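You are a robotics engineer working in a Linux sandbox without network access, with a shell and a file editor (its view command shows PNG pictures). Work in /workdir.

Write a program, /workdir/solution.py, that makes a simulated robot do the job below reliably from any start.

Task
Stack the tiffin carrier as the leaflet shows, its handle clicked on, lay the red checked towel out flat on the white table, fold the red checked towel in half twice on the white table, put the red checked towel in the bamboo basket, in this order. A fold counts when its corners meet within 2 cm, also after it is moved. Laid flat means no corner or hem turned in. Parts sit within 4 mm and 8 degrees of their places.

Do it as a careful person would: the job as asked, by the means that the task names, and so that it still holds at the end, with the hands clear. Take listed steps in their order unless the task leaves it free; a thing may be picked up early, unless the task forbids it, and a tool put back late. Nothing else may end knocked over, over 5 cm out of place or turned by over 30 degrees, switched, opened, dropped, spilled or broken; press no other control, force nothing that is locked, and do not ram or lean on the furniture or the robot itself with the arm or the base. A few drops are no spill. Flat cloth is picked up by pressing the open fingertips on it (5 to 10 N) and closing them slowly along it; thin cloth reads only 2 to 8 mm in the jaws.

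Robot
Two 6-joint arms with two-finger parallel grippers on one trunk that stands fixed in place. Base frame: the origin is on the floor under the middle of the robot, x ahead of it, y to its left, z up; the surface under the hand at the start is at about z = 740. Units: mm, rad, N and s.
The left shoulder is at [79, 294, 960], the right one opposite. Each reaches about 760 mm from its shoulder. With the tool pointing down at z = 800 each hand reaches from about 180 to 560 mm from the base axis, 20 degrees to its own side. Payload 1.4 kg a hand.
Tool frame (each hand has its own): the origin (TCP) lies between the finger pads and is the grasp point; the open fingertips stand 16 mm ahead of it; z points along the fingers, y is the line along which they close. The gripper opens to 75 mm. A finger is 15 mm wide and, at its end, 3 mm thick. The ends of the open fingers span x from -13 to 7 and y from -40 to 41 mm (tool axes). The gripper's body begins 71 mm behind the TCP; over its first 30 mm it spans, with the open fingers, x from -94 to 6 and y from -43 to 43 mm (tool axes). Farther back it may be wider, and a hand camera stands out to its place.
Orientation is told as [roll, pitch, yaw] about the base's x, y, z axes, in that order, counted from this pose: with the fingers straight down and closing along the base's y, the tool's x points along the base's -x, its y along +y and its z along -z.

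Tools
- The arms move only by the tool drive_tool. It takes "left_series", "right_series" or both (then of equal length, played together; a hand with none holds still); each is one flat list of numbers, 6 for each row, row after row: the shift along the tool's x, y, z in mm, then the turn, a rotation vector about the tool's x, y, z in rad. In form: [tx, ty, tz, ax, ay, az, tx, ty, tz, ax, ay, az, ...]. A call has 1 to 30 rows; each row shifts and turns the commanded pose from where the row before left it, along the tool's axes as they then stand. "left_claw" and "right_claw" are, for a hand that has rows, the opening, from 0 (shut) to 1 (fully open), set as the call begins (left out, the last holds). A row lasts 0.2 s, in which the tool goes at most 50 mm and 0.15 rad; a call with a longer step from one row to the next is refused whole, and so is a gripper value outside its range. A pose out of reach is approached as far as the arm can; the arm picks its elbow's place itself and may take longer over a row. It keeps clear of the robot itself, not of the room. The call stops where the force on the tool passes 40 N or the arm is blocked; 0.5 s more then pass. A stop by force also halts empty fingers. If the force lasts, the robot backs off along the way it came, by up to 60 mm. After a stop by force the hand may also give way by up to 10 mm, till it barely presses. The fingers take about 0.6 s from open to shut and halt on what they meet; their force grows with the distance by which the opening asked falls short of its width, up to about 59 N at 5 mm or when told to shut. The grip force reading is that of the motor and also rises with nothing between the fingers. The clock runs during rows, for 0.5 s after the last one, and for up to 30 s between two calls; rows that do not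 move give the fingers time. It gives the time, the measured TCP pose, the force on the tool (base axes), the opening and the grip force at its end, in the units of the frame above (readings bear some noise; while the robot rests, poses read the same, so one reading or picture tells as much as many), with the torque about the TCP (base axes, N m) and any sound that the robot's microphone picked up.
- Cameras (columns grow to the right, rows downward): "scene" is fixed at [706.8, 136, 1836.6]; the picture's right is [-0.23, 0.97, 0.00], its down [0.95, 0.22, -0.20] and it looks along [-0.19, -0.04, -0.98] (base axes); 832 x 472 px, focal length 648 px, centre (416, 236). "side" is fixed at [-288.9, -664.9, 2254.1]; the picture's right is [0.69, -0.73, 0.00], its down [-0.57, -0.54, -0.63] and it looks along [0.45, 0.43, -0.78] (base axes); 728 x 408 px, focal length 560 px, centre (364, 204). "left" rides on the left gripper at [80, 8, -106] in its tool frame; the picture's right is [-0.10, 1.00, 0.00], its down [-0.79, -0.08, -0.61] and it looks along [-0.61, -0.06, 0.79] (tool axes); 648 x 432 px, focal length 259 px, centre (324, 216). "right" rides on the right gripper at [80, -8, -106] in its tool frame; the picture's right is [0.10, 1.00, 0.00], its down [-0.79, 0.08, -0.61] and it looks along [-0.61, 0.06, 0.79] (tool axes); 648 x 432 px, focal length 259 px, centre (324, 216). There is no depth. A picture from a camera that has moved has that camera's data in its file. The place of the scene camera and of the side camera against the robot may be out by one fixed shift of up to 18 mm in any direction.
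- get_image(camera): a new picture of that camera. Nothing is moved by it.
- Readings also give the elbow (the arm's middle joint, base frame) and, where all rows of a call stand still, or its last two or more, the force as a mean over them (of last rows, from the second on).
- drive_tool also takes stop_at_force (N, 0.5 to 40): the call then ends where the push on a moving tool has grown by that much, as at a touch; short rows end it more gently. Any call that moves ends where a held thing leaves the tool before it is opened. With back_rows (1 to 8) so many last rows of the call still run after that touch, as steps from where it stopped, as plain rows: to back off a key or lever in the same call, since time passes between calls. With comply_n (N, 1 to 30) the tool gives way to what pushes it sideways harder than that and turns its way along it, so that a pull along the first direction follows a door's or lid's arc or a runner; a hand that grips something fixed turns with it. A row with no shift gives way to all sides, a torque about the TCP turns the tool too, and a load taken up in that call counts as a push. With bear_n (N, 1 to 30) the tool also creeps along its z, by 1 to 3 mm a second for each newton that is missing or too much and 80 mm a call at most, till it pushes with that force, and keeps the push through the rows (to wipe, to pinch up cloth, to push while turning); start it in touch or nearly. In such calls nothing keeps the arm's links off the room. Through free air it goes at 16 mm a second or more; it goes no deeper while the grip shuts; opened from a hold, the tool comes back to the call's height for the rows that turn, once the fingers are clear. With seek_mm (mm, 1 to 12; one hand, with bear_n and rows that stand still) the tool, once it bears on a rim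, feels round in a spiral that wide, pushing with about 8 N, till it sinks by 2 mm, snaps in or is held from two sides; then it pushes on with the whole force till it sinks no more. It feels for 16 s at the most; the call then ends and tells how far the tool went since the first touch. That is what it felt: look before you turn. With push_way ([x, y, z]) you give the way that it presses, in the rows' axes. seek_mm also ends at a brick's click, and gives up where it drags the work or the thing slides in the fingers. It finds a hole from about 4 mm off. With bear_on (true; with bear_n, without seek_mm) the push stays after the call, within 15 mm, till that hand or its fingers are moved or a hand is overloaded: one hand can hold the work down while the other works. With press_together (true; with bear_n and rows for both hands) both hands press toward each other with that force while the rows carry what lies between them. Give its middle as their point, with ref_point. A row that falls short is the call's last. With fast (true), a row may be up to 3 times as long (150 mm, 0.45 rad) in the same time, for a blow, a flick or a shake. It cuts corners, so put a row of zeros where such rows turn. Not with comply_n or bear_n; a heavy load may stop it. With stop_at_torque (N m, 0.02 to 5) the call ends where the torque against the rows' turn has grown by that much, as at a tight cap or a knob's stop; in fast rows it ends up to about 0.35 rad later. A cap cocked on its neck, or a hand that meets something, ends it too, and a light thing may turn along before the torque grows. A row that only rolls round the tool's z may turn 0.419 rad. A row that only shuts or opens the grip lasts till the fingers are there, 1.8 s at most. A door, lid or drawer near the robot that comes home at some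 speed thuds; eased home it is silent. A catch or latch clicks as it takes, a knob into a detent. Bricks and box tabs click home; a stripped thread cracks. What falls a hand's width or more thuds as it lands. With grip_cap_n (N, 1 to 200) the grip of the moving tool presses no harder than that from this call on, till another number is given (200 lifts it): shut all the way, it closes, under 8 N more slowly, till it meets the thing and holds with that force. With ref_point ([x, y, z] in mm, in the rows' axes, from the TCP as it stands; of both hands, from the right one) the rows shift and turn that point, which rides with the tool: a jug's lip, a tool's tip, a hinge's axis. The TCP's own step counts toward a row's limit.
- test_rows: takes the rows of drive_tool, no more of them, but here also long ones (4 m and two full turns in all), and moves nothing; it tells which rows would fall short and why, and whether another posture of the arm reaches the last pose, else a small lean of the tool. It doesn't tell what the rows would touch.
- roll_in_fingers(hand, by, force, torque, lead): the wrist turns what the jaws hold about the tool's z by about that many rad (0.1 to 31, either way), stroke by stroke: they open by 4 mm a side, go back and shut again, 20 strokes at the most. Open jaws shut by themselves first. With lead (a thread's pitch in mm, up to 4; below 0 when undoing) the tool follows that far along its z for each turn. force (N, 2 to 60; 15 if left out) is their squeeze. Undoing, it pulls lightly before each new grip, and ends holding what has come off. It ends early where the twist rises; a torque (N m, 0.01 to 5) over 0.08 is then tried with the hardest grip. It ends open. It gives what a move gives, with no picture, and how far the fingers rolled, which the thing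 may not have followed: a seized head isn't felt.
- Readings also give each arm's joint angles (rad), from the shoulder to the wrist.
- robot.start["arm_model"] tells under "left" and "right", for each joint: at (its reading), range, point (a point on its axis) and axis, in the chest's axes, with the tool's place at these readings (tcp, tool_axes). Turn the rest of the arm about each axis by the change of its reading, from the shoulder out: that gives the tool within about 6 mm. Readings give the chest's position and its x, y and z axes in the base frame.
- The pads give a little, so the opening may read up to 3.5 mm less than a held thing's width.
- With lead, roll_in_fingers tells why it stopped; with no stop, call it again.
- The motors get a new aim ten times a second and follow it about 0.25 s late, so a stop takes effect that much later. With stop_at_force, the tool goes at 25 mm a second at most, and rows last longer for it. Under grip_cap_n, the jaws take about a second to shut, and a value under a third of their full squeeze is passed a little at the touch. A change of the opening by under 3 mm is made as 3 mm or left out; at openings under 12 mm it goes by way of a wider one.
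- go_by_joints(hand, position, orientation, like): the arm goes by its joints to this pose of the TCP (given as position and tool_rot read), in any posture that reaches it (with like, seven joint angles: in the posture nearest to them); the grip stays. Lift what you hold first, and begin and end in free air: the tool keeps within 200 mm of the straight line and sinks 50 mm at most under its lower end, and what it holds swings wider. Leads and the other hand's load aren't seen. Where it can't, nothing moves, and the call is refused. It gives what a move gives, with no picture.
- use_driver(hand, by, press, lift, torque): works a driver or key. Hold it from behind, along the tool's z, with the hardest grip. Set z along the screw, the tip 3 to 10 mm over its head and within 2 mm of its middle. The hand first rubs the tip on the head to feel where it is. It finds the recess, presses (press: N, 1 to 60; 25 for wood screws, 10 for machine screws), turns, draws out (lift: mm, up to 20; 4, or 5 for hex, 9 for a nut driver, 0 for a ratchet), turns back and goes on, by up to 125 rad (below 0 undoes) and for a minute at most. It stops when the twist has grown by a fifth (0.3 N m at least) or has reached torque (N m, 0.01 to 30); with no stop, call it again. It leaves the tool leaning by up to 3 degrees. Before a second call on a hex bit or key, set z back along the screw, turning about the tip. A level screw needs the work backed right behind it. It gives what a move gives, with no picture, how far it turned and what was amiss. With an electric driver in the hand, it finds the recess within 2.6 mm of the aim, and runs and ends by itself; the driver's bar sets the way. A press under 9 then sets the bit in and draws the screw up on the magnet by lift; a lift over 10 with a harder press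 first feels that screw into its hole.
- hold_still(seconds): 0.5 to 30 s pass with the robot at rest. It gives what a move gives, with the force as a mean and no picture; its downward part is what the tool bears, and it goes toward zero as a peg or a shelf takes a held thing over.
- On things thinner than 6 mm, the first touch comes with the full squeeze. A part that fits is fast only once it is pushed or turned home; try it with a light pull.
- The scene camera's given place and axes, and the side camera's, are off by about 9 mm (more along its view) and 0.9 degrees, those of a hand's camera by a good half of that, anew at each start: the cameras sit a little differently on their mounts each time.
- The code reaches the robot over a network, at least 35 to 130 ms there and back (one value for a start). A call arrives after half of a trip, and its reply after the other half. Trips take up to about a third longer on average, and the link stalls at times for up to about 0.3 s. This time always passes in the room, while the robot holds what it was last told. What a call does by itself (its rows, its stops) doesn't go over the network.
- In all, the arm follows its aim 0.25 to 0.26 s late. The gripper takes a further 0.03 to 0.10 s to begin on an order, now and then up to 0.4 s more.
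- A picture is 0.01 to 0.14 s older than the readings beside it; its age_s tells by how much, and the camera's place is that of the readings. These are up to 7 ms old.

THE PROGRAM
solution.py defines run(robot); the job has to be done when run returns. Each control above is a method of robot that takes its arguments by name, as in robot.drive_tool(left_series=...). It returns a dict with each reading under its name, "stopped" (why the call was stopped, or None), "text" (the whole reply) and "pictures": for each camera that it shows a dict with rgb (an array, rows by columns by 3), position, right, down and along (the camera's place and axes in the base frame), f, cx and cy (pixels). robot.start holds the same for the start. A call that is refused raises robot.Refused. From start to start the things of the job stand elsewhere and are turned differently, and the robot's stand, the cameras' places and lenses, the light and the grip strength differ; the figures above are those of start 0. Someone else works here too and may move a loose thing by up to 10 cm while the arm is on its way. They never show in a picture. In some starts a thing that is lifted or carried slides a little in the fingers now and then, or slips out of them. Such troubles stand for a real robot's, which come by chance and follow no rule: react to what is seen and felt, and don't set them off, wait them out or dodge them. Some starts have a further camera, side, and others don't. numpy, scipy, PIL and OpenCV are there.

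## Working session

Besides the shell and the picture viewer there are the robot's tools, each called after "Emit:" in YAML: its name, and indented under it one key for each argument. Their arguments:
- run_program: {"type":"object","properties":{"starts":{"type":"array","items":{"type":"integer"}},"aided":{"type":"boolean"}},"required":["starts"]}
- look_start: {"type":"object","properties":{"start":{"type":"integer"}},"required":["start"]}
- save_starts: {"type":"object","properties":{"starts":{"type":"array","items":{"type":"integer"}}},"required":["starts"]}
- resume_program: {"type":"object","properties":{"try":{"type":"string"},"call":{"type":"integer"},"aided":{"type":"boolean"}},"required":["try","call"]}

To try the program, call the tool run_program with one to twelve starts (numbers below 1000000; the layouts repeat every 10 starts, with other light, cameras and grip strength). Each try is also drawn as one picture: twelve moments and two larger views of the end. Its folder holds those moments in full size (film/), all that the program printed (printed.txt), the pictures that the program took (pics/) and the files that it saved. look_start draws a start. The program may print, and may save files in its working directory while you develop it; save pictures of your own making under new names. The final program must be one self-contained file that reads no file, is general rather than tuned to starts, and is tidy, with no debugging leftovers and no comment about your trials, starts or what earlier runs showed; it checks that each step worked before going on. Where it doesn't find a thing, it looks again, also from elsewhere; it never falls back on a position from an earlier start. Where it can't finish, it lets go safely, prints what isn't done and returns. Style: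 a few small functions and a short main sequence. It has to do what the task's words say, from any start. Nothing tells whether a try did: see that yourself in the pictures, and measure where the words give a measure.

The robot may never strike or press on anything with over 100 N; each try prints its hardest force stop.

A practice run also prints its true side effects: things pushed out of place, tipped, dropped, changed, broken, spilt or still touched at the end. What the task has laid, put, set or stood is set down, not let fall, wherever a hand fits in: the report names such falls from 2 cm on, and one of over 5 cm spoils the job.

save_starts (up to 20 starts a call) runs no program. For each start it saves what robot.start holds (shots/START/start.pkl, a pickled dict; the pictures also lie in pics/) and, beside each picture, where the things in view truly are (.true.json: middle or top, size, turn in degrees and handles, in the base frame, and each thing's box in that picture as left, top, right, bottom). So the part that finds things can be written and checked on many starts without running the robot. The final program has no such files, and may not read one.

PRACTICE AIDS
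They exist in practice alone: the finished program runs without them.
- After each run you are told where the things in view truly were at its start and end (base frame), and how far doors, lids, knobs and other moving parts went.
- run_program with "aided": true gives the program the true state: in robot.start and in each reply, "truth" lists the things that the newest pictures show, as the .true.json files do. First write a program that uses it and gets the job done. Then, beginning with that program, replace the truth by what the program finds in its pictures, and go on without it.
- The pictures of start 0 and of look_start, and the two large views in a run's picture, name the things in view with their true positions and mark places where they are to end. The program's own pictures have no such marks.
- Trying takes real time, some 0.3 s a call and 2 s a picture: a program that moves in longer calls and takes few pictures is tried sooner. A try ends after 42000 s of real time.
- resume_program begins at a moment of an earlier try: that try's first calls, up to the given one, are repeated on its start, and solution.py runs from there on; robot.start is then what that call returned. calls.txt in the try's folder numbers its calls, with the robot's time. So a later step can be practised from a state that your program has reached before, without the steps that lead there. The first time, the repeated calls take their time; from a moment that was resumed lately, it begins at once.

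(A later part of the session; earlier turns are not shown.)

```bash
cd /workdir; cat src/40_arm.py src/90_main.py; cat dev/build.sh dev/debug.py dev/resume.py
```

```text
# ---------------------------------------------------------------- moving

class Arm(Linkage):
    """One arm of the robot. All poses given to it and told by it are true ones."""

    def __init__(self, rig, name):
        super().__init__(name)
        self.rig = rig
        self.play = np.zeros(6)
        self.angles = self.joints(self.read_pose())
        self.mount[:3, 3] = apply(inv(self.read_pose()), rig.readings["pictures"][name]["position"])
        self.boxes = np.array([[[-40, -34, -62], [10, 34, -28]],                                    # roots of the fingers
                               [[-94, -48, -130], [10, 48, -62]],                                   # gripper body
                               [[-110, -65, -280], [20, 65, -130]],                                 # wrist
                               [[0, -14, -150], [80, 14, -105]],                                    # camera stalk
                               [[66, 8 * self.side - 17, -132], [104, 8 * self.side + 17, -92]]])   # camera

    def reading(self, what):
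        return self.rig.readings[f"{self.name}_{what}"]

    def read_pose(self):
        roll, pitch, yaw = self.reading("tool_rot")
        return shift(self.reading("position")) @ turn("z", yaw) @ turn("y", pitch) @ turn("x", roll) @ DOWN

    def follow(self):
        angles = self.joints(self.read_pose())
        self.play = np.clip(self.play - (angles - self.angles), -PLAY, PLAY)
        self.angles = angles

    @property
    def pose(self):
        return self.true_pose(self.angles + self.play, self.weight_torques(self.angles + self.faults[:6]), self.faults)

    @property
    def opening(self):
        return self.reading("opening")

    def line(self, start, end, pace=40.0, count=0):
        """Poses along the straight way; a wide turn goes round the side that the wrist allows."""
        yaw = (self.joints(end) - self.joints(start))[[0, 5]].sum()
        yaw += wrapped(bearing((end @ inv(start))[:2, :2].ravel() @ [[1, 0], [0, -1], [0, 1], [1, 0]]) - yaw)
        rest = step_between(start, turn("z", -yaw) @ end)[3:]
        way = end[:3, 3] - start[:3, 3]
        count = max(count, 1 + int(norm(way) / pace), 1 + int((abs(yaw) + norm(rest)) / 0.135))
        poses = []
        for part in np.arange(1, count + 1) / count:
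            pose = turn("z", yaw * part) @ start @ step_pose(np.r_[0, 0, 0, rest * part])
            pose[:3, 3] = start[:3, 3] + way * part
            poses.append(pose)
        return poses

    def sweep(self, start, end, pace=45.0):
        """Poses along the way on which all joints turn evenly."""
        error = self.shoulder_error(self.faults)
        first, last = (self.joints(inv(error) @ pose) for pose in (start, end))
        poses = [error @ self.links(q)[-1] for q in np.linspace(first, last, 9)]
        steps = np.array([step_between(a, b) for a, b in zip(poses, poses[1:])])
        count = 1 + int(8 * max(norm(steps[:, :3], axis=1).max() / pace, norm(steps[:, 3:], axis=1).max() / 0.135))
        return [error @ self.links(q)[-1] for q in np.linspace(first, last, count + 1)[1:]]

    def through(self, poses, pace=40.0):
        return [pose for start, end in zip(poses, poses[1:]) for pose in self.line(start, end, pace)]

    def rows(self, path):
        poses = [self.read_pose()] + [self.links(self.motor_angles(pose) - self.play)[-1] for pose in path]
        return [step_between(start, end) for start, end in zip(poses, poses[1:])]

    def clearance(self, pose, obstacles):
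        """The gap between forearm and hand, fingertips aside, and the obstacles or the table."""
        middles, halves = self.boxes.mean(1), np.diff(self.boxes, axis=1)[:, 0] / 2
        gaps = np.maximum(abs(apply(inv(pose), obstacles)[:, None] - middles) - halves, 0)
        lowest = apply(pose, middles)[:, 2] - halves @ abs(pose[2, :3])
        forearm = np.linspace(*self.links(self.joints(pose))[2:4, :3, 3], 7)
        return min(norm(gaps, axis=-1).min(), cdist(forearm, obstacles).min() - 35, lowest.min() - TABLE + 12)

    def run(self, path, claw=None, still=0, **options):
        return self.rig.drive({self: path}, claw, still, **options)

    def move(self, pose, pace=40.0, within=None, **options):
        """Go straight to a pose; with `within`, correct the soft joints' error down to that many mm."""
        self.run(self.line(self.pose, pose, pace), **options)
        if within:
            self.settle(pose, within)

    def settle(self, pose, within):
        for attempt in range(8):
            error = step_between(self.pose, pose)
            if norm(error[:3]) < within and norm(error[3:]) * 100 < within:
                return
            if attempt > 4 and norm(error[:3]) > 8:
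                raise Trouble(f"the {self.name} hand is blocked")
            self.run(self.line(self.pose, self.pose @ step_pose(error * (0.9 if attempt < 2 else 0.6))))

    def grip(self, opening, still=3, **options):
        return self.run([], opening, still, **options)

    def press(self, force, still=12):
        """Push straight down with this force."""
        self.run([], still=still, bear_n=force, push_way=(-self.pose[2, :3]).tolist())

    def look(self):
        picture = self.rig.robot.get_image(camera=self.name)["pictures"][self.name]
        return View(self, picture, self.opening, self.play)


class Rig:
    """The robot with its two arms."""

    def __init__(self, robot):
        self.robot, self.readings, self.heard = robot, robot.start, ""
        self.left, self.right = self.arms = Arm(self, "left"), Arm(self, "right")

    def other(self, arm):
        return self.arms[arm is self.left]

    def drive(self, paths, claw=None, still=0, **options):
        """Follow paths of equal length, one for each arm named; True at a touch. `claw` is an opening in mm."""
        if any(arm.leeway(pose) < -0.03 for arm, path in paths.items() for pose in path):
            raise Trouble("a move is out of reach")
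        return self.play({arm: arm.rows(path) for arm, path in paths.items()}, claw, still, **options)

    def play(self, steps, claw=None, still=0, **options):
        rows = {arm: steps[arm] + [np.zeros(6)] * still for arm in steps}
        for first in range(0, max(map(len, rows.values())), 30):
            for arm in rows:
                options[f"{arm.name}_series"] = np.ravel(rows[arm][first:first + 30]).tolist()
                if claw is not None:
                    options[f"{arm.name}_claw"] = claw / 75
            self.readings = self.robot.drive_tool(**options)
            self.heard += str(self.readings.get("heard", ""))
            for arm in self.arms:
                arm.follow()
            if self.readings["stopped"] and "stop_at_force" in options:
                return True
            if self.readings["stopped"]:
                raise Trouble(self.readings["stopped"])
        return False


def is_free(arm, path, obstacles, gap=8.0):
    return all(arm.leeway(pose) > 0.02 and arm.clearance(pose, obstacles) > gap for pose in path)


def route(arm, start, end, obstacles, load=()):
    """A way on which the hand, its fingertips and the points of its load pass above the obstacles."""
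    points = np.vstack([TIP + [0, -25, 0], TIP, TIP + [0, 25, 0], *load])

    def passes(pose):
        offsets = apply(pose, points)[:, None] - obstacles
        return not ((norm(offsets[..., :2], axis=-1) < 22) & (offsets[..., 2] < 6)).any()

    def lifted(pose, height, inward):
        if height <= pose[2, 3] and not inward:
            return pose
        return arm.eased(shift(unit((arm.base - pose[:3, 3])[:2]) * inward, max(0, height - pose[2, 3])) @ pose)

    gap = min(10, arm.clearance(start, obstacles) - 1, arm.clearance(end, obstacles) - 1)
    detours = sorted(itertools.product((0, 110, 170, 215, 250, 275), (0, 40, 90, 150), (0, 40, 90, 150)), key=sum)
    for connect, (height, first, second) in itertools.product((arm.line, arm.sweep), detours):
        up, down = lifted(start, TABLE + height, first), lifted(end, TABLE + height, second)
        if is_free(arm, (up, down), obstacles, gap):
            fine, path = (arm.line(start, up, pace) * (up is not start) + connect(up, down, pace)
                          + arm.line(down, end, pace) * (down is not end) for pace in (15, 30 if len(load) else 45))
            if is_free(arm, fine, obstacles, gap) and all(map(passes, fine[1:-2])):
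                return path
    return None


def travel(arm, pose, obstacles, claw=None, within=None):
    path = route(arm, arm.pose, pose, obstacles, apply(inv(arm.hold), arm.held.body) if arm.held else ())
    if path is None:
        raise Trouble(f"the {arm.name} hand finds no free way")
    arm.run(path, claw)
    if within:
        arm.settle(pose, within)


def rise(arm, height):
    """Go straight up to a height over the table, or as far as the arm reaches."""
    poses = (arm.eased(raised(arm.pose, lift)) for lift in np.arange(20, TABLE + height + 20 - arm.pose[2, 3], 20))
    arm.run(arm.through([arm.pose, *itertools.takewhile(lambda pose: arm.leeway(pose) > 0.03, poses)]))


# ---------------------------------------------------------------- the job

def let_go(scene, arm):
    """Put back what the hand holds, open it and lift it clear."""
    part = arm.held
    try:
        if part and arm.opening > 0.8 and (arm.pose @ inv(arm.hold))[2, 3] > part.pose[2, 3] + 5:
            if in_frame(scene, arm.pose @ inv(arm.hold)):
                rise(arm, ROD_HEIGHT + 10 + arm.hold[2, 3] - part.body[:, 2].min())
            travel(arm, raised(part.pose, 60) @ arm.hold, scene.obstacles(part))
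            set_down(arm, part.pose)
    except Trouble:
        lowest = apply(arm.pose @ inv(arm.hold), part.body)[:, 2].min()
        arm.move(raised(arm.pose, TABLE - lowest), pace=10, stop_at_force=16)
    if arm.held or arm.opening < 10:
        release(arm, np.zeros(3))
    rise(arm, 240)


def persist(scene, step, *arguments, tries=5):
    """Do a step; after a mishap, let go, look over the table anew and try again."""
    for remaining in reversed(range(tries)):
        try:
            return step(scene, *arguments)
        except (Trouble, scene.rig.robot.Refused) as trouble:
            note('TROUBLE', trouble)
            for arm in scene.rig.arms:
                let_go(scene, arm)
            if not remaining:
                raise
            survey(scene)


def run(robot):
    scene = Scene(Rig(robot))
    survey(scene)
    persist(scene, stack_carrier, tries=6)
    keep_state(scene)  # DEBUG


#!/bin/bash
# build.sh [extra dev files placed before debug.py]
cd /workdir; cat src/*.py "$@" dev/debug.py > solution.py; python3 -m py_compile solution.py; rm -rf __pycache__


# ==== development only ====
import pickle as _pk, time as _time, traceback as _tb, os as _os, re as _re
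np.set_printoptions(precision=1, suppress=True, linewidth=200)
def _fmt(x):
    if isinstance(x, np.ndarray) and x.shape == (4, 4):
        R = x[:3, :3] if x[2, 2] > 0 else x[:3, :3] @ DOWN[:3, :3]
        return '<%.1f %.1f %.1f | y%.1f p%.1f r%.1f>' % (*x[:3, 3], *Rotation.from_matrix(R).as_euler('ZYX', degrees=True))
    if isinstance(x, (float, np.floating)): return '%.2f' % x
    if isinstance(x, np.ndarray): return str(np.round(x, 1).tolist()).replace(' ', '')
    if isinstance(x, (list, tuple)): return '(' + ' '.join(map(_fmt, x)) + ')'
    return str(x)
def note(*a):
    with open('log.txt', 'a') as f: print(*map(_fmt, a), file=f)
class _Spy:
    def __init__(s, robot):
        s.r = robot; s.start = robot.start; s.Refused = robot.Refused; s.n = 0; s.seen = {}; s.truth = {}; s.tell(robot.start)
    def tell(s, r):
        for t in r.get('truth', []):
            s.truth[t['name']] = t
            if not _re.search('tier|tiffin|towel|basket', t['name']): continue
            d = (t.get('centre'), t.get('yaw'), t.get('tilt')) if 'own_corners' not in t else (np.array(t['own_corners']).astype(int).tolist(), t['lies_open'], t['top_z'])
            if d[0] and s.seen.get(t['name']) != d: s.seen[t['name']] = d; note('      TRUE', t['name'], str(d).replace('.0', '').replace(' ', ''))
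    def get_image(s, **k):
        r = s.r.get_image(**k); s.n += 1; s.last = r; s.tell(r); return r
    def drive_tool(s, **k):
        r = s.r.drive_tool(**k); s.n += 1
        for h in ('left', 'right'):
            if h + '_series' in k:
                _rig.readings = r; a = getattr(_rig, h); a.follow()
                note('   .', s.n, h[0], 't%.0f' % r['clock'], 'n%d' % (len(k[h + '_series']) // 6), a.pose @ shift(TIP), 'F', np.array(r[h + '_contact_force']), 'op', r[h + '_opening'], *[f'{a}={b}' for a, b in k.items() if 'series' not in a and 'claw' not in a])
        extra = {a: b for a, b in r.items() if b and not _re.match(r'(left|right)_|chest|clock|text|pictures|truth|stops so far|.*joints allow', a)}
        if extra: note('   !!', s.n, str(extra)[:330])
        s.tell(r); return r
    def __getattr__(s, a):
        s.n += 1; return getattr(s.r, a)
_init = Rig.__init__
def _init2(self, robot):
    global _rig
    _rig = self; _init(self, robot)
Rig.__init__ = _init2
_look = Arm.look
def _look2(self):
    v = _look(self); r = self.rig.robot; v.n = r.n; _os.makedirs('v', exist_ok=True)
    P = dict(r.last['pictures'][self.name]); P['rgb'] = cv2.imencode('.png', P['rgb'])[1]
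    _pk.dump((self.name, P, self.opening, self.play, self.faults, dict(r.truth, mount=self.mount)), open('v/%03d.pkl' % r.n, 'wb')); note('   look', r.n, self.name); return v
Arm.look = _look2
_cal = calibrate
def calibrate(arms, *a):
    t = _time.time(); _cal(arms, *a)
    for arm in arms: note('   cal', arm.name, np.degrees(arm.faults[:6]), arm.faults[10:13], arm.faults[16:19], '%.1fs' % (_time.time() - t), ''.join(str(len(d)) for v, d in a[0] if v.arm is arm))
_run = run
def run(robot):
    t = _time.time()
    try: _run(_Spy(robot))
    except Exception: note(_tb.format_exc()); print(_tb.format_exc()[-200:])
    note('real', _time.time() - t)
def keep_state(scene):
    r = scene.rig.robot; note('STATE', r.n)
    _pk.dump(dict(faults=[a.faults for a in scene.rig.arms], mounts=[a.mount for a in scene.rig.arms], frame=scene.frame, edge=scene.edge, n=r.n, truth=r.truth, pos=scene.rig.readings['left_position'], rpos=scene.rig.readings['right_position'], extra={k: getattr(scene, k) for k in ('towel', 'basket') if hasattr(scene, k)}), open('state%d.pkl' % r.n, 'wb'))
def resumed(robot):
    import glob, pickle
    import os; S = [pickle.load(open(f, 'rb')) for f in glob.glob('/workdir/runs/*_%s/state*.pkl' % os.getcwd().split('_')[-1])]
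    S = min(S, key=lambda s: norm(np.subtract(s['pos'], robot.start['left_position'])) + norm(np.subtract(s.get('rpos', robot.start['right_position']), robot.start['right_position'])) + 0.01 * ('rpos' not in s))
    robot.start['pictures'] = {h: dict(position=[0, 0, 0]) for h in ('left', 'right')}
    scene = Scene(Rig(robot))
    for arm, f, m in zip(scene.rig.arms, S['faults'], S['mounts']): arm.faults, arm.mount = f, m
    scene.frame, scene.edge = S['frame'], S['edge']
    scene.mounted, scene.loose = scene.loose, []
    for part in scene.mounted: part.pose = raised(scene.frame, part.seat)
    robot.truth = {**S['truth'], **robot.truth}; robot.n = globals().get('CALL', S['n'])
    for k, v in S.get('extra', {}).items(): setattr(scene, k, v)
    scene.gauge = scene.frame[:2, 3] - S['truth']['tiffin frame']['centre'][:2] if S['truth'] else 0
    note('resumed', S['n'], scene.frame, scene.edge, scene.gauge)
    return scene
def snap(scene, cams=('scene',)):
    r = scene.rig.robot
    for c in cams:
        p = r.get_image(camera=c)['pictures'][c]['rgb']; cv2.imwrite('s%03d_%s.png' % (r.n, c), np.asarray(p)[..., ::-1]); note('snap', r.n)
def true_corners(scene):
    return np.array(scene.rig.robot.truth['red checked towel']['own_corners'])[:, :2] + scene.gauge
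def tip(pose): return apply(pose, TIP)
```

```bash
cd /workdir; cat src/70_cloth.py src/80_towel.py
```

```text
# ---------------------------------------------------------------- seeing the towel

CELL = 1.5      # the size of a cell in maps of the table

# A place on the towel's outline, the inward normals of the one or two hems there, and how surely it is a flat corner.
Spot = collections.namedtuple("Spot", "place normals quality")


def heading(angle):
    return np.array([np.cos(angle), np.sin(angle)])


def left_of(vector):
    return vector @ np.array([[0, 1], [-1, 0]])


def redness(view):
    """How red each pixel is; wood and bamboo do not count."""
    red, green, blue = np.moveaxis(np.log(cv2.GaussianBlur(view.rgb, (0, 0), 0.9) + 0.05), -1, 0)
    return red - green - 1.5 * np.maximum(green - blue - 0.1, 0)


def table_map(views, layer, points):
    """A layer of several pictures laid out over the table, each cell from the nearest camera that sees it."""
    weights = np.array([view.sees(points) / norm(points - view.eye, axis=-1) for view in views])
    values = np.array([view.sample(layer(view), points) for view in views])
    seen = weights.max(0) > 0
    return np.take_along_axis(values, weights.argmax(0)[None], 0)[0] * seen, seen


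class Outline:
    """The towel's outline on the table as some views show it; its points run anticlockwise, 2 mm apart."""

    def __init__(self, views):
        self.origin = np.array([180.0, -600.0])
        cells = grid(np.arange(0, 620, CELL), np.arange(0, 900, CELL), TABLE + 2) + np.r_[self.origin, 0]
        red, seen = table_map(views, redness, cells)
        self.red = cv2.morphologyEx(np.maximum(red, 0), cv2.MORPH_TOPHAT, disk(35))
        _, labels = cv2.connectedComponents((self.red > 0.05).astype(np.uint8))
        mask = np.isin(labels, labels[cv2.erode(self.red, disk(5)) > 0.14]).astype(np.uint8)
        contours = cv2.findContours(cv2.morphologyEx(mask, cv2.MORPH_CLOSE, disk(31)), cv2.RETR_EXTERNAL, cv2.CHAIN_APPROX_NONE)[0]
        if max(map(cv2.contourArea, contours), default=0) < 300:
            raise Trouble("the towel is not in sight")
        points = gaussian_filter1d(max(contours, key=cv2.contourArea)[:, 0, ::-1] * CELL + self.origin, 1, axis=0, mode="wrap")
        lengths = np.cumsum(norm(points - np.roll(points, 1, 0), axis=1))
        self.points = points[np.searchsorted(lengths, np.arange(0, lengths[-1], 2))]
        self.cut_off = self.at(cv2.erode(seen.astype(np.float32), disk(25)), self.points) < 0.5

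    def at(self, layer, places):
        return map_coordinates(layer, np.moveaxis((places - self.origin) / CELL, -1, 0), order=1)

    def stretch(self, first, last):
        return self.points[np.arange(first, last) % len(self.points)]

    def corner(self, index):
        """The corner that the outline makes at a point. A true one is square, has a red hem on both legs, and checks in line with them."""
        legs = self.stretch(index - 22, index - 2), self.stretch(index + 3, index + 23)
        normals = np.array([left_of(unit(leg[10:].mean(0) - leg[:10].mean(0))) for leg in legs])
        inward = bearing(normals.sum(0))
        square = np.array([heading(inward - np.pi / 4), heading(inward + np.pi / 4)])
        if abs(normals[0] @ normals[1]) > 0.4:
            return Spot(self.points[index], square, 0.0)
        place = np.linalg.solve(normals, [leg.mean(0) @ normal + 1 for leg, normal in zip(legs, normals)])
        hem = min(np.percentile(np.max([self.at(self.red, leg + d * normal) for d in (0, 1.5, 3)], 0), 15) for leg, normal in zip(legs, normals))
        checks = np.sqrt(self.at(self.red, place + grid(np.arange(4, 46, 2), np.arange(4, 46, 2), 0)[..., :2] @ inv(normals).T) + 0.1)
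        stray = checks - checks.mean(0) - checks.mean(1)[:, None] + checks.mean()
        return Spot(place, square, min(hem / 0.05, 1) * max(1 - 2 * stray.var() / checks.var(), 0.05))

    def corners(self):
        """All sharp places of the outline, the best first."""
        before, after = (unit(np.roll(self.points, by, 0) - self.points) for by in (18, -18))
        sharpness = np.where((left_of(after) * before).sum(1) > 0, (before * after).sum(1), -1)
        peaks = (sharpness == maximum_filter1d(sharpness, 31, mode="wrap")) & (sharpness > -0.6) & ~self.cut_off
        return sorted(map(self.corner, np.flatnonzero(peaks)), key=lambda spot: -spot.quality)


def viewpoint(arm, place, distance):
    """A pose from which the camera has a place in the middle of what the fingers leave free."""
    sight = shift(-arm.mount[:3, 3] - distance * np.array([-0.27, 0, 0.96]))
    poses = [arm.leaning(np.r_[place, TABLE], lean) @ sight for lean in np.arange(-0.25, 0.9, 0.05)]
    return next(filter(arm.comfortable, poses), poses[-1])


def see_towel(scene, arm, place, looks=6, distance=340):
    """Look down at a place, and then wherever the towel goes on beyond what has been seen."""
    views = []
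    for _ in range(looks):
        travel(arm, viewpoint(arm, place, distance), scene.around(arm), claw=0)
        views.append(arm.look())
        outline = Outline(views)
        unseen = outline.points[outline.cut_off]
        if not len(unseen):
            break
        place = unseen[norm(unseen - unseen.mean(0), axis=1).argmin()]
    note('towel' if distance > 300 else 'close', ','.join(str(view.n) for view in views), *[(spot.place, spot.quality) for spot in outline.corners()])
    scene.towel = outline.points.mean(0)
    return outline


# ---------------------------------------------------------------- handling cloth

PINCH_WIDTH, PINCH_FORCE = 46.0, 6.0


def fingertips(arm):
    return apply(arm.pose, TIP)[:2]


def pinching(scene, arm, spot, width=PINCH_WIDTH, ridge=None):
    """The best pose with both open fingertips on the cloth at a spot, or None."""
    away, obstacles = bearing(spot.place - arm.base[:2]), scene.obstacles()
    wanted = wrapped(bearing(left_of(spot.normals.sum(0)) if ridge is None else ridge) + arm.side, np.pi) - arm.side
    options = itertools.product(np.arange(-1.9, 1.91, 0.1), np.arange(0, 0.81, 0.08))
    for spin, lean in sorted(options, key=lambda o: abs(away + o[0] - wanted) + o[1] / 2):
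        depths = (width - 26) / 4 + width / 2 * np.maximum(abs(spot.normals @ left_of(heading(away + spin))), 0.45)
        pose = standing(spot.place + depths @ spot.normals, away + spin) @ turn("y", -lean) @ DOWN @ shift(-TIP)
        if arm.comfortable(pose) and arm.clearance(pose, obstacles) > 14:
            return pose
    return None


def look_closer(scene, arm, spot):
    """The spot as the hand's own camera sees it from nearby."""
    outline = see_towel(scene, arm, spot.place + 15 * spot.normals.sum(0), looks=1, distance=240)
    for corner in outline.corners():
        if min(corner.quality, spot.quality) > 0.4 and norm(corner.place - spot.place) < 40:
            return corner
    place = outline.points[norm(outline.points - spot.place, axis=1).argmin()]
    if norm(place - spot.place) > 30:
        raise Trouble("the towel is not where it was")
    return spot._replace(place=place)


def pinch(scene, arm, spot, width=PINCH_WIDTH, ridge=None, layers=1):
    """Press the open fingertips on the cloth at a spot and close them along it. Gives their distances from its hems."""
    for deeper in (0, 5, 11, 18):
        spot = look_closer(scene, arm, spot)
        pose = pinching(scene, arm, spot, width + deeper, ridge)
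        if pose is None:
            raise Trouble(f"the towel is out of the {arm.name} hand's reach")
        travel(arm, arm.eased(raised(pose, 50)), scene.around(arm), claw=width + deeper)
        arm.move(raised(pose, 14), pace=20, within=4)
        arm.move(raised(pose, 3), pace=5, within=2)
        depths = spot.normals @ (fingertips(arm) - spot.place)
        step = arm.winding(arm.angles, PINCH_FORCE / 4)
        arm.rig.play({arm: [step] * 4})
        arm.grip(0, 5)
        arm.rig.play({arm: [-step] * 4})
        note('pinch', arm.name, spot.place, pose, depths, arm.opening, arm.look().n)
        if arm.opening > 2.2 * layers - 1.6:
            return depths
        let_lie(arm.rig, [arm])
    raise Trouble("the fingers do not catch the towel")


def pinch_both(scene, left_spot, right_spot):
    """Take two corners. The first hand yields a little, so that there is cloth for the second to gather."""
    left, right = scene.rig.arms
    depths = {right: pinch(scene, right, right_spot, 29)}
    carry(scene, [{right: right.eased(shift(25 * unit(left_spot.place - right_spot.place), 20) @ right.pose)}], pace=12)
    return {left: pinch(scene, left, left_spot, 29), **depths}


def carrying(arm, place, height, yaw=0.0):
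    """A pose with the fingertips at a height over a place."""
    return arm.easy(np.r_[place, TABLE + height], np.clip(yaw - bearing(place - arm.base[:2]), -1.8, 1.8)) @ shift(-TIP)


def carry(scene, stations, pace=25.0, still=0):
    """Lead the hands that hold the towel, in step, through stations that each give a pose for every hand."""
    paths = {arm: [arm.pose] for arm in stations[0]}
    for station in stations:
        count = max(len(arm.line(paths[arm][-1], pose, pace)) for arm, pose in station.items())
        for arm, pose in station.items():
            paths[arm] += map(arm.eased, arm.line(paths[arm][-1], pose, pace, count))
    for arm, path in paths.items():
        if not is_free(arm, path[1:], scene.obstacles(), 2):
            raise Trouble(f"the {arm.name} hand finds no free way")
    scene.rig.drive({arm: path[1:] for arm, path in paths.items()}, still=still)
    if min(arm.opening for arm in paths) < 0.4:
        raise Trouble("the towel has slipped out")


def let_lie(rig, arms):
    """Open the hands and lift them off the cloth."""
    rig.drive({arm: [] for arm in arms}, 20, 3)
    rig.drive({arm: arm.line(arm.pose, arm.eased(raised(arm.pose, 60)), count=5) for arm in arms})


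def stroke(scene, arm, start, end, layers=1):
    """Pass the shut fingers just above the cloth, so that what stands up is laid over."""
    park(scene.rig.other(arm))
    way = [carrying(arm, place, 4.5 + 2.5 * layers, -0.6 * arm.side) for place in np.linspace(start, end, 8)]
    way = list(itertools.takewhile(lambda pose: arm.clearance(pose, scene.around(arm)) > 13, way))
    if way:
        travel(arm, arm.eased(raised(way[0], 45)), scene.around(arm), claw=0)
        arm.move(way[0], pace=12, within=2.5)
        arm.run(arm.through([*way, arm.eased(raised(way[-1], 45))], 15))


# ---------------------------------------------------------------- laying the towel flat

TRUE_CORNER = 0.55      # the least quality of a corner that is trusted


def lifted(arms, height):
    return {arm: carrying(arm, fingertips(arm), height, arm.angles[[0, 5]].sum()) for arm in arms}


def trail(scene):
    """Let the towel hang from the right hand and lay it out behind the hand; its lowest corners come to lie in the open."""
    arm = scene.rig.right
    way = [{arm: carrying(arm, scene.spot(140, height - 370), height)} for height in (490, 400, 300, 200, 100, 25)]
    carry(scene, [lifted([arm], 130), {arm: carrying(arm, scene.spot(160, -40), 370)}, way[0]], still=4)
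    carry(scene, way[1:] + [{arm: carrying(arm, scene.spot(140, -410), 10)}], pace=20)


def abreast(scene, span, depth, height, aside=0.0, yaw=0.8):
    """Both hands side by side at a depth on the table."""
    return {arm: carrying(arm, scene.spot(depth, aside + arm.side * span / 2), height, -arm.side * yaw) for arm in scene.rig.arms}


def hang_taut(scene):
    """Lift the towel with both hands and part them until it holds them back. Gives the span between them."""
    arms = scene.rig.arms

    def span():
        return norm(fingertips(arms[0]) - fingertips(arms[1]))

    def part(by):
        carry(scene, [{arm: shift(0, arm.side * by / 2, 0) @ arm.pose for arm in arms}], pace=8)
        return by

    carry(scene, [lifted(arms, 100), abreast(scene, max(span(), 230), 190, 350, -30, 1.0)], still=2)
    asked = span()
    while asked < min(span() + 35, 480):
        asked += part(24)
        note('span', asked, span())
    taut = span() - 12
    part(taut - asked)
    return taut


def lay_down(scene, span, length, depth, aside=0.0):
    """Draw the towel, which hangs so long between the hands, over the table's near edge until they are at a depth."""
    way = [abreast(scene, span, x, height, aside) for x, height in np.linspace((-35, length), (depth - 50, 25), 4)]
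    carry(scene, way[:1], pace=20, still=4)
    carry(scene, way[1:] + [abreast(scene, span, depth, 5, aside)], pace=20, still=2)


def lay_by_corners(scene):
    span = hang_taut(scene)
    lay_down(scene, span, span + 15, span + 40)
    let_lie(scene.rig, scene.rig.arms)


def within_reach(scene, arm, spots):
    spot = next((spot for spot in spots if pinching(scene, arm, spot) is not None), None)
    if spot is None:
        raise Trouble(f"the {arm.name} hand finds no place to take the towel")
    return spot


def hem_spots(outline, index):
    """Places on the two hems that leave a corner, as far from it as they lie straight; the farthest first."""
    for steps in (55, 45, 35, 28, 20):
        for first, last, at in ((index, index + steps + 14, index + steps), (index - steps - 14, index, index - steps)):
            leg = outline.stretch(first, last)
            normal = left_of(unit(leg[-1] - leg[0]))
            if np.ptp(leg @ normal) < 9 or steps == 20:
                yield Spot(outline.stretch(at, at + 1)[0], normal[None], 0.0)


def open_out(scene):
    """With a corner in the right hand, find the next corner and lay the towel down by the two.

    If that corner is hidden, the towel is hung between the held corner and a far hem; the next corner then hangs lowest.
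    """
    left, right = scene.rig.arms
    outline = see_towel(scene, left, scene.spot(140, -10), looks=1)
    distances = norm(outline.points - fingertips(right), axis=1)
    spots = [spot for spot in outline.corners() if spot.quality > TRUE_CORNER and pinching(scene, left, spot) is not None
             and 0.5 < norm(spot.place - fingertips(right)) / distances.max() < 0.8]
    if not spots:
        pinch(scene, left, within_reach(scene, left, hem_spots(outline, distances.argmax())))
        span = hang_taut(scene)
        lay_down(scene, span, 330, 60 + 0.75 * span, min(0, 140 - span / 2))
        let_lie(scene.rig, [left])
        spots = sorted(see_towel(scene, left, scene.spot(100, -40), looks=1).corners(), key=lambda spot: spot.place[0])[:1]
    pinch(scene, left, within_reach(scene, left, spots))
    lay_by_corners(scene)


def free_hems(outline):
    """Pairs of true corners that a straight hem joins, anticlockwise."""
    corners = sorted((norm(outline.points - spot.place, axis=1).argmin(), spot) for spot in outline.corners() if spot.quality > TRUE_CORNER)
    for (first, start), (last, end) in zip(corners, corners[1:] + corners[:1]):
        hem = outline.stretch(first, first + (last - first) % len(outline.points) + 1)
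        if len(hem) > 100 and abs((hem - start.place) @ left_of(unit(end.place - start.place))).max() < 12:
            yield start, end


def lay_flat(scene):
    """Work on the towel until it lies flat where it can be folded. Gives its corners, anticlockwise from the far right one."""
    left, right = scene.rig.arms
    for _ in range(9):
        park(left)
        outline = see_towel(scene, right, scene.towel)
        keep_state(scene)  # DEBUG
        hems = sorted(free_hems(outline), key=lambda hem: wrapped(bearing(hem[1].place - hem[0].place) - 1.25 * np.pi))
        if len(hems) == 4:
            return [start for start, _ in hems]
        pairs = [sorted(hem, key=lambda spot: -spot.place[1]) for hem in hems]
        pairs = [pair for pair in pairs if all(pinching(scene, arm, spot) is not None for arm, spot in zip(scene.rig.arms, pair))]
        if pairs:
            pinch_both(scene, *max(pairs, key=lambda pair: pair[0].place[1] - pair[1].place[1]))
            lay_by_corners(scene)
            continue
        spot = within_reach(scene, right, outline.corners())
        pinch(scene, right, spot)
        trail(scene)
        if spot.quality > TRUE_CORNER:
            open_out(scene)
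        else:
            let_lie(scene.rig, [right])
    raise Trouble("the towel does not lie flat")


# ---------------------------------------------------------------- folding the towel

def arch(arm, goal, yaw):
    """Poses on which the held hem goes over to a place while the cloth hangs straight down from it."""
    start = fingertips(arm)
    return [carrying(arm, start + part * (goal - start), 12 + min(part, 1 - part, 0.42) * norm(goal - start),
                     part * yaw + (1 - part) * arm.angles[[0, 5]].sum()) for part in np.arange(0.1, 0.81, 0.1)]


def first_fold(scene, corners):
    arms = scene.rig.arms
    far_right, far_left, *near = corners
    depths = pinch_both(scene, far_left, far_right)
    near = dict(zip(arms, near))

    def goal(arm):
        return near[arm].place + (depths[arm][::-1] + 16) @ near[arm].normals

    ways = [arch(arm, goal(arm), -arm.side * 2.0) for arm in arms]
    carry(scene, [dict(zip(arms, poses)) for poses in zip(*ways)], pace=20, still=2)
    for arm in arms:
        view = arm.look()
        for spot in Outline([view]).corners():
            note('near', view.n, near[arm].place, spot.place, spot.quality)
            if spot.quality > 0.4 and norm(spot.place - near[arm].place) < 60:
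                near[arm] = spot
    carry(scene, [{arm: carrying(arm, goal(arm), 11, -arm.side * 2.0) for arm in arms}], pace=12)
    for arm in arms:
        arm.settle(carrying(arm, goal(arm), 11, -arm.side * 2.0), 3)
        note('goal', goal(arm), arm.look().n)
    let_lie(scene.rig, arms)
    for arm in arms:
        arm.look()  # DEBUG
        stroke(scene, arm, *near[arm].place + np.outer([62, 0], near[arm].normals.sum(0)), layers=2)
        arm.look()  # DEBUG
```

```bash
cd /workdir; cat src/60_tiffin.py
```

```text
# ---------------------------------------------------------------- what stands where

class Scene:
    """What is known of the things on the table."""

    def __init__(self, rig):
        self.rig = rig
        self.sightings, self.fingertips = [], []
        self.loose = [Tier(name, FRAME_FLOOR + level * TIER_PITCH) for level, name in enumerate(TIERS)]
        self.loose += [Lid("lid", FRAME_FLOOR + 3 * TIER_PITCH), Handle("handle", ROD_HEIGHT + 8.5)]
        self.mounted, self.frame, self.edge, self.towel = [], None, None, None

    @property
    def stacked(self):
        return min(len(self.mounted), len(TIERS))

    def obstacles(self, without=None):
        points = [apply(part.pose, part.body) for part in self.loose + self.mounted if part is not without and part.pose is not None]
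        points.append(apply(self.frame, [(x, 0, z) for x in (-ROD_OFFSET, ROD_OFFSET) for z in np.linspace(0, ROD_HEIGHT, 13)]))
        return np.vstack(points)

    def around(self, arm):
        """The obstacles for an arm, with the other hand among them."""
        other = self.rig.other(arm)
        hand = [point for box in other.boxes for point in itertools.product(*np.linspace(*box, 3).T)]
        return np.vstack([self.obstacles(), apply(other.pose, hand + [TIP])])

    def spot(self, depth, aside):
        """A place in the free part of the table, from the near edge and from the middle of that part."""
        return apply(self.edge, [depth, np.clip(self.frame[1, 3] - 320, -115, -30) + aside, 0])[:2]

    def rims(self, view):
        """The rims of the loose tiers in a view, as the calibration takes them."""
        view.tiers = find_tiers(view)
        return [((part.name, self.round), TABLE + RIM_HEIGHT, view.tiers[part.name]) for part in self.loose if part.name in view.tiers]

    @property
    def round(self):
        return len(self.fingertips)

    def free_places(self, part):
        places = apply(self.edge, grid(np.arange(100, 221, 30), np.arange(-60, 141, 40), 0).reshape(-1, 3))[:, :2]
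        room = norm(places[:, None] - self.obstacles(part)[:, :2], axis=-1).min(1)
        order = (norm(places - [420, 80], axis=1) - 2 * np.minimum(room, 170)).argsort()
        return places[order][room[order] > 80][:3]


# Postures to look from: x, y, lean, spin and roll.
LOOKOUTS = {"right": ((400, -190, 0, 0, 0), (400, -110, 0, 1.0, -0.3), (430, -90, 0, -1.2, 0.3),
                      (300, -130, 0, 0.5, 0.3), (480, -120, 0.35, 0.2, 0)),
            "left": ((360, 300, 0, 0, 0), (420, 330, 0, -1.2, 0.3), (400, 120, 0, -0.6, 0), (500, 130, 0.4, 0, 0),
                     (410, 160, 0, 1.7, -0.35), (300, 130, 0, 0.4, -0.3), (420, 140, 0, 0.4, 0.2))}


def look_around(arm):
    views = []
    for x, y, lean, spin, roll in LOOKOUTS[arm.name]:
        arm.run(arm.sweep(arm.pose, arm.easy((x, y, TABLE + 225 + 35 * arm.side), spin, roll, lean)), claw=75)
        views.append(arm.look())
    return views


def survey(scene):
    """Look over the table from several postures, calibrate both arms by it and find the carrier's parts."""
    left, right = scene.rig.arms
    park(left)
    rise(right, 180)
    from_right = look_around(right)
    park(right)
    from_left = look_around(left)
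    scene.fingertips += [(views[-1], fingertip_pixels(views)) for views in (from_right, from_left)]
    views = from_right + from_left
    for _ in range(2):
        sightings = [(view, scene.rims(view)) for view in views]
        calibrate(scene.rig.arms, scene.sightings + sightings, scene.fingertips[:2])
    scene.sightings += sightings
    for part in scene.loose:
        part.pose = part.find(views)
    scene.frame, _ = find_frame(from_left, scene.stacked, scene.loose)
    scene.edge = find_table_edge(views)
    for part in scene.mounted:
        part.pose = raised(scene.frame, part.seat)
    if scene.mounted and scene.loose and scene.loose[0].pose is not None:
        scene.loose.insert(0, scene.mounted.pop())      # the top part is to be checked again
    note('survey', scene.frame, *[part.pose for part in scene.loose])


def park(arm):
    rise(arm, 240)
    arm.run(arm.sweep(arm.pose, arm.easy((280, 400 * arm.side, TABLE + 260))))


# ---------------------------------------------------------------- taking and setting down parts

Plan = collections.namedtuple("Plan", "arm start grip goal")


def plan_move(scene, arm, part, grips, goals, approach):
    """The best way to take a part and bring it to one of the goals, or None.

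    `approach` gives the tool's poses from its arrival near a goal to the goal itself.
    """
    def comfort(poses):
        leeway = min(map(arm.leeway, poses))
        gap = min(arm.clearance(pose, obstacles) for pose in poses) if leeway > 0.04 else 0
        return min(leeway, 0.25) + min(gap, 18) / 60 + min(arm.leeway(poses[-1]), 0.6) / 10 if gap > 7 else -np.inf

    obstacles, options = scene.obstacles(part), []
    for grip in grips:
        starts = [(comfort(from_above(start, grip.pose)), start) for start in part.stances()]
        ends = [(comfort(approach(goal, grip.pose)), goal) for goal in goals]
        starts, ends = (sorted(found, key=lambda item: -item[0])[:2] for found in (starts, ends))
        options += [(min(a, b) + max(a, b) / 10 - grip.cost, start, grip, goal)
                    for (a, start), (b, goal) in itertools.product(starts, ends) if min(a, b) > 0]
    for _, start, grip, goal in sorted(options, key=lambda option: -option[0])[:8]:
        if in_frame(scene, start) or route(arm, from_above(start, grip.pose)[0], approach(goal, grip.pose)[0],
                                           obstacles, apply(inv(grip.pose), part.body)):
            return Plan(arm, start, grip, goal)
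    return None


def from_above(pose, hold):
    return [raised(pose, 60) @ hold, pose @ hold]


def in_frame(scene, pose):
    return norm((pose - scene.frame)[:2, 3]) < 25


def check_hold(arm):
    """Look how the part sits in the hand. Gives the view, with the part blanked out."""
    part, view = arm.held, arm.look()
    pose = part.in_hand(view, view.tool @ inv(arm.hold)) if arm.opening > 0.8 else None
    if pose is None:
        raise Trouble(f"the {part.name} is not in the hand as it should be")
    arm.hold = inv(pose) @ view.tool
    note('held', arm.hold)
    view.blank(apply(pose, part.body))
    return view


def take(scene, part, plan):
    arm, start, grip, _ = plan
    note('take', part.name, arm.name, grip.pose, start, plan.goal)
    travel(arm, raised(start, 60) @ grip.pose, scene.obstacles(), claw=grip.width + 20, within=3)
    view = arm.look()
    seen = part.confirm([view], start, 0 if isinstance(part, Handle) else 4)
    note('seen', seen)
    if seen is None or norm((seen - start)[:3, 3]) > 14:
        raise Trouble(f"the {part.name} is not where it was")
    scene.sightings.append((view, scene.rims(view)))
    part.pose = start = seen
    arm.move(raised(start, 22) @ grip.pose, pace=15, within=2.5)
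    arm.move(start @ grip.pose, pace=10, within=1.5)
    arm.grip(0)
    arm.held, arm.hold = part, grip.pose @ step_pose(step_between(start @ grip.pose, arm.pose) * [1, 0, 1, 0, 1, 0])
    if not max(0.8, grip.width - 5) < arm.opening < grip.width + 4:
        raise Trouble(f"the fingers did not close on the {part.name} properly")
    arm.move(raised(start, 60) @ grip.pose, pace=15, within=4)
    check_hold(arm)


def release(arm, way_out=30 * UP):
    arm.grip(min(arm.opening + 10, 75))
    arm.held = None
    arm.move(shift(way_out) @ arm.pose, pace=12, within=3)


def set_down(arm, pose, way_out=30 * UP):
    arm.move(raised(pose, 8) @ arm.hold, pace=15, within=2)
    arm.move(raised(pose, -6) @ arm.hold, pace=4)
    release(arm, way_out)


def find_again(scene, arm, part, pose):
    """Look at a part that has just been set down."""
    rise(arm, 110)
    views = []
    for spin in np.array([0.9, 0, -0.9]) * np.sign(arm.angles[5]):
        arm.run(arm.sweep(arm.pose, arm.easy(np.r_[pose[:2, 3], TABLE + 130], spin, least=0.1)))
        views.append(arm.look())
    part.pose = part.find(views)
    note('found again', part.pose)
    if part.pose is None:
        raise Trouble(f"the {part.name} is not where it was set down")


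def bring_closer(scene, part):
    """Move a part, with either hand, to where the left hand can take it in comfort."""
    left = scene.rig.left
    centred = shift(-part.pose[:2, 3], -TABLE) @ part.pose
    yaw = bearing(-part.pose[:2, 2] if part.pose[2, 2] < 0.7 else part.pose[:2, 0])
    goals = [standing(place, bearing(place - left.base[:2]) - yaw + extra) @ centred @ inv(part.pose) @ stance
             for place in scene.free_places(part) for extra in (-1, 0, 1) for stance in part.stances()]
    for arm in scene.rig.arms:
        plan = plan_move(scene, arm, part, part.grips(), goals, from_above)
        if plan:
            if arm is not left:
                park(left)
            take(scene, part, plan)
            travel(arm, raised(plan.goal, 60) @ arm.hold, scene.obstacles(part))
            set_down(arm, plan.goal)
            find_again(scene, arm, part, plan.goal)
            if arm is not left:
                park(arm)
            return
    raise Trouble(f"the {part.name} is out of reach")


def stand_up(scene, handle):
    """Tip the lying handle onto its sockets; it rocks the last few degrees by itself."""
    arm = scene.rig.left
    tipped = shift(0, -7, 0) @ turn("x", 0.05) @ shift(0, 7, SOCKET_REACH)
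    goals = [standing(place, yaw) @ tipped for place in scene.free_places(handle) for yaw in np.arange(24) * np.pi / 12]
    plan = plan_move(scene, arm, handle, handle.socket_grips(), goals, from_above)
    if not plan:
        return bring_closer(scene, handle)
    take(scene, handle, plan)
    travel(arm, raised(plan.goal, 60) @ arm.hold, scene.obstacles(handle))
    check_hold(arm)
    set_down(arm, plan.goal, 28 * plan.goal[:3, 1] + 10 * UP)
    return find_again(scene, arm, handle, plan.goal)


# ---------------------------------------------------------------- building up the carrier

# Offsets to try when a part's first guide catches on its rod: along the line of the rods, across it, and turned.
NUDGES = ((0, 0, 0), (-2.5, 0, 0), (-1.5, 2, 0.02), (-1.5, -2, -0.02), (2, 0, 0), (0, 3, 0), (0, -3, 0), (-2, 3, 0.05), (-2, -3, -0.05))


def over_frame(arm, seat, hold, part):
    """The tool's poses beside the frame, where the camera sees it, above the rods, and on the way down."""
    over = raised(seat, ROD_HEIGHT + 16 - part.seat - part.body[:, 2].min()) @ hold
    aside = (seat - over)[:2, 3] if isinstance(part, Tier) else over[:2, 1] * np.sign(over[0, 1] - over[1, 1])
    beside = shift(115 * unit(aside), 0) @ over
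    return [arm.eased(beside), arm.eased(over), raised(over, -10 - 30 * isinstance(part, Tier)), raised(seat, 25) @ hold, seat @ hold]


def check_frame(scene, view):
    """Make sure that the frame has not been moved."""
    if scene.mounted:
        top = scene.mounted[-1]
        seen = top.confirm([view], top.pose)
        note('frame', top.pose, seen)
        there = seen is not None and norm((seen - top.pose)[:3, 3]) < 5
    else:
        _, score = best_pose(lambda poses: frame_score([view], poses, 0), scene.frame, (4, 4, 0, 0, 0, 0), count=7)
        _, best = find_frame([view], 0, scene.loose)
        note('frame', score, best)
        there = score > 0.7 * best
    if not there:
        raise Trouble("the frame is not where it was")


def thread(arm, part, seat):
    """Lower a part until both of its guides are on the rods. Gives the seat as it proved to be."""
    entry, caught = ROD_HEIGHT - part.guides[0, 2] - part.seat, 0
    for x, y, yaw in NUDGES:
        aim = seat @ shift(x * caught, y, 0) @ turn("z", yaw * caught)
        check_hold(arm)
        arm.move(arm.eased(raised(aim, entry + 6) @ arm.hold), pace=20, within=0.7)
        arm.move(raised(aim, entry - 18) @ arm.hold, pace=4)
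        check_hold(arm)
        depths = TABLE + ROD_HEIGHT - apply(arm.pose @ inv(arm.hold), part.guides)[:, 2]
        note('depths', depths)
        if depths.min() > 5:
            return aim
        caught = caught or np.sign(depths[1] - depths[0])
        arm.move(raised(arm.pose, 24), pace=8)
    raise Trouble(f"the {part.name} does not go onto the rods")


def lower_onto_seat(arm, part, seat):
    for x, y in ((0, 0), (0, 0), (2, 0), (-2, 0), (0, 2), (0, -2)):
        aim = seat @ shift(x, y, 0)
        arm.move(raised(aim, 14) @ arm.hold, pace=10, within=2)
        arm.move(raised(aim, 5) @ arm.hold, pace=4, within=1)
        arm.move(raised(aim, -6) @ arm.hold, pace=4)
        if isinstance(part, Tier):
            check_hold(arm)
        heights = (apply(inv(seat) @ arm.pose @ inv(arm.hold), part.body) - part.body)[:, 2]
        note('seat', inv(seat) @ arm.pose @ inv(arm.hold))
        if heights.mean() < 2.2 and heights.max() < 5:
            return


def click_on(arm, seat):
    for force in (6, 14, 22, 30):
        arm.press(force)
        if "snap" in arm.rig.heard or (arm.pose @ inv(arm.hold) - seat)[2, 3] < -5:
            break
    arm.press(1)
    if "snap" not in arm.rig.heard:
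        raise Trouble("the handle has not clicked on")


def plan_mount(scene, part):
    arm = scene.rig.left
    seats = [raised(scene.frame, part.seat) @ turn("z", yaw) for yaw in part.yaws]
    return plan_move(scene, arm, part, part.grips(), seats, lambda seat, hold: over_frame(arm, seat, hold, part))


def put_on(scene, part):
    arm = scene.rig.left
    for _ in range(3):
        if isinstance(part, Handle) and not part.upright:
            stand_up(scene, part)
    plan = plan_mount(scene, part)
    if not plan:
        bring_closer(scene, part)
        plan = plan_mount(scene, part)
    if not plan:
        raise Trouble(f"there is no way to put the {part.name} on")
    take(scene, part, plan)
    seat = plan.goal
    if not in_frame(scene, plan.start):
        travel(arm, over_frame(arm, seat, arm.hold, part)[0], scene.obstacles(part))
        check_frame(scene, check_hold(arm))
        arm.move(over_frame(arm, seat, arm.hold, part)[1], pace=25, within=3)
    if not isinstance(part, Lid):
        seat = thread(arm, part, seat)
    if isinstance(part, Handle):
        click_on(arm, seat)
    else:
        lower_onto_seat(arm, part, seat)
    release(arm)
    part.pose = seat


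def is_seated(scene, part):
    """Look at the carrier from three sides: is the part in its place, and where is the frame now?"""
    arm, views = scene.rig.left, []
    seat = raised(scene.frame, part.seat)
    away = bearing(seat[:3, 3] - arm.base)
    across = np.clip(wrapped(bearing(seat[:2, 1]) - away, np.pi), -0.9, 0.9)
    rise(arm, 240)
    for spin in across + np.array([0.9, 0, -0.9]) * np.sign(arm.angles[5] - across):
        point = apply(standing(seat[:2, 3], away + spin), [-15, 0, 250])
        arm.run(arm.sweep(arm.pose, arm.easy(point, spin)), claw=75)
        views.append(arm.look())
    part.pose = part.fit(views, seat, seat, np.array([6, 6, 6, 0.1, 0.1, 0.1]))
    if part.pose is None:
        raise Trouble(f"the {part.name} is not in sight")
    count = scene.stacked + isinstance(part, Tier)
    if isinstance(part, Tier):
        scene.frame, _ = frame_near(views, count, standing(part.pose[:2, 3], bearing(seat[:2, 0])), 0.35)
    else:
        scene.frame, _ = frame_near(views, count, scene.frame, 0.1)
    error = inv(raised(scene.frame, part.seat)) @ part.pose
    note('inspect', scene.frame, error)
    if isinstance(part, Handle):
        return "snap" in scene.rig.heard and norm(error[:3, 3]) < 7
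    return norm(error[:2, 3]) < 3.5 and abs(apply(error, part.body) - part.body)[:, 2].max() < 3.5


def stack_carrier(scene):
    """Put the parts on in their order, each one again if it does not sit well."""
    while scene.loose:
        part = scene.loose[0]
        for _ in range(4):
            if (part.pose is None or in_frame(scene, part.pose)) and is_seated(scene, part):
                break
            put_on(scene, part)
        else:
            raise Trouble(f"the {part.name} does not sit in its place")
        scene.mounted.append(scene.loose.pop(0))
```

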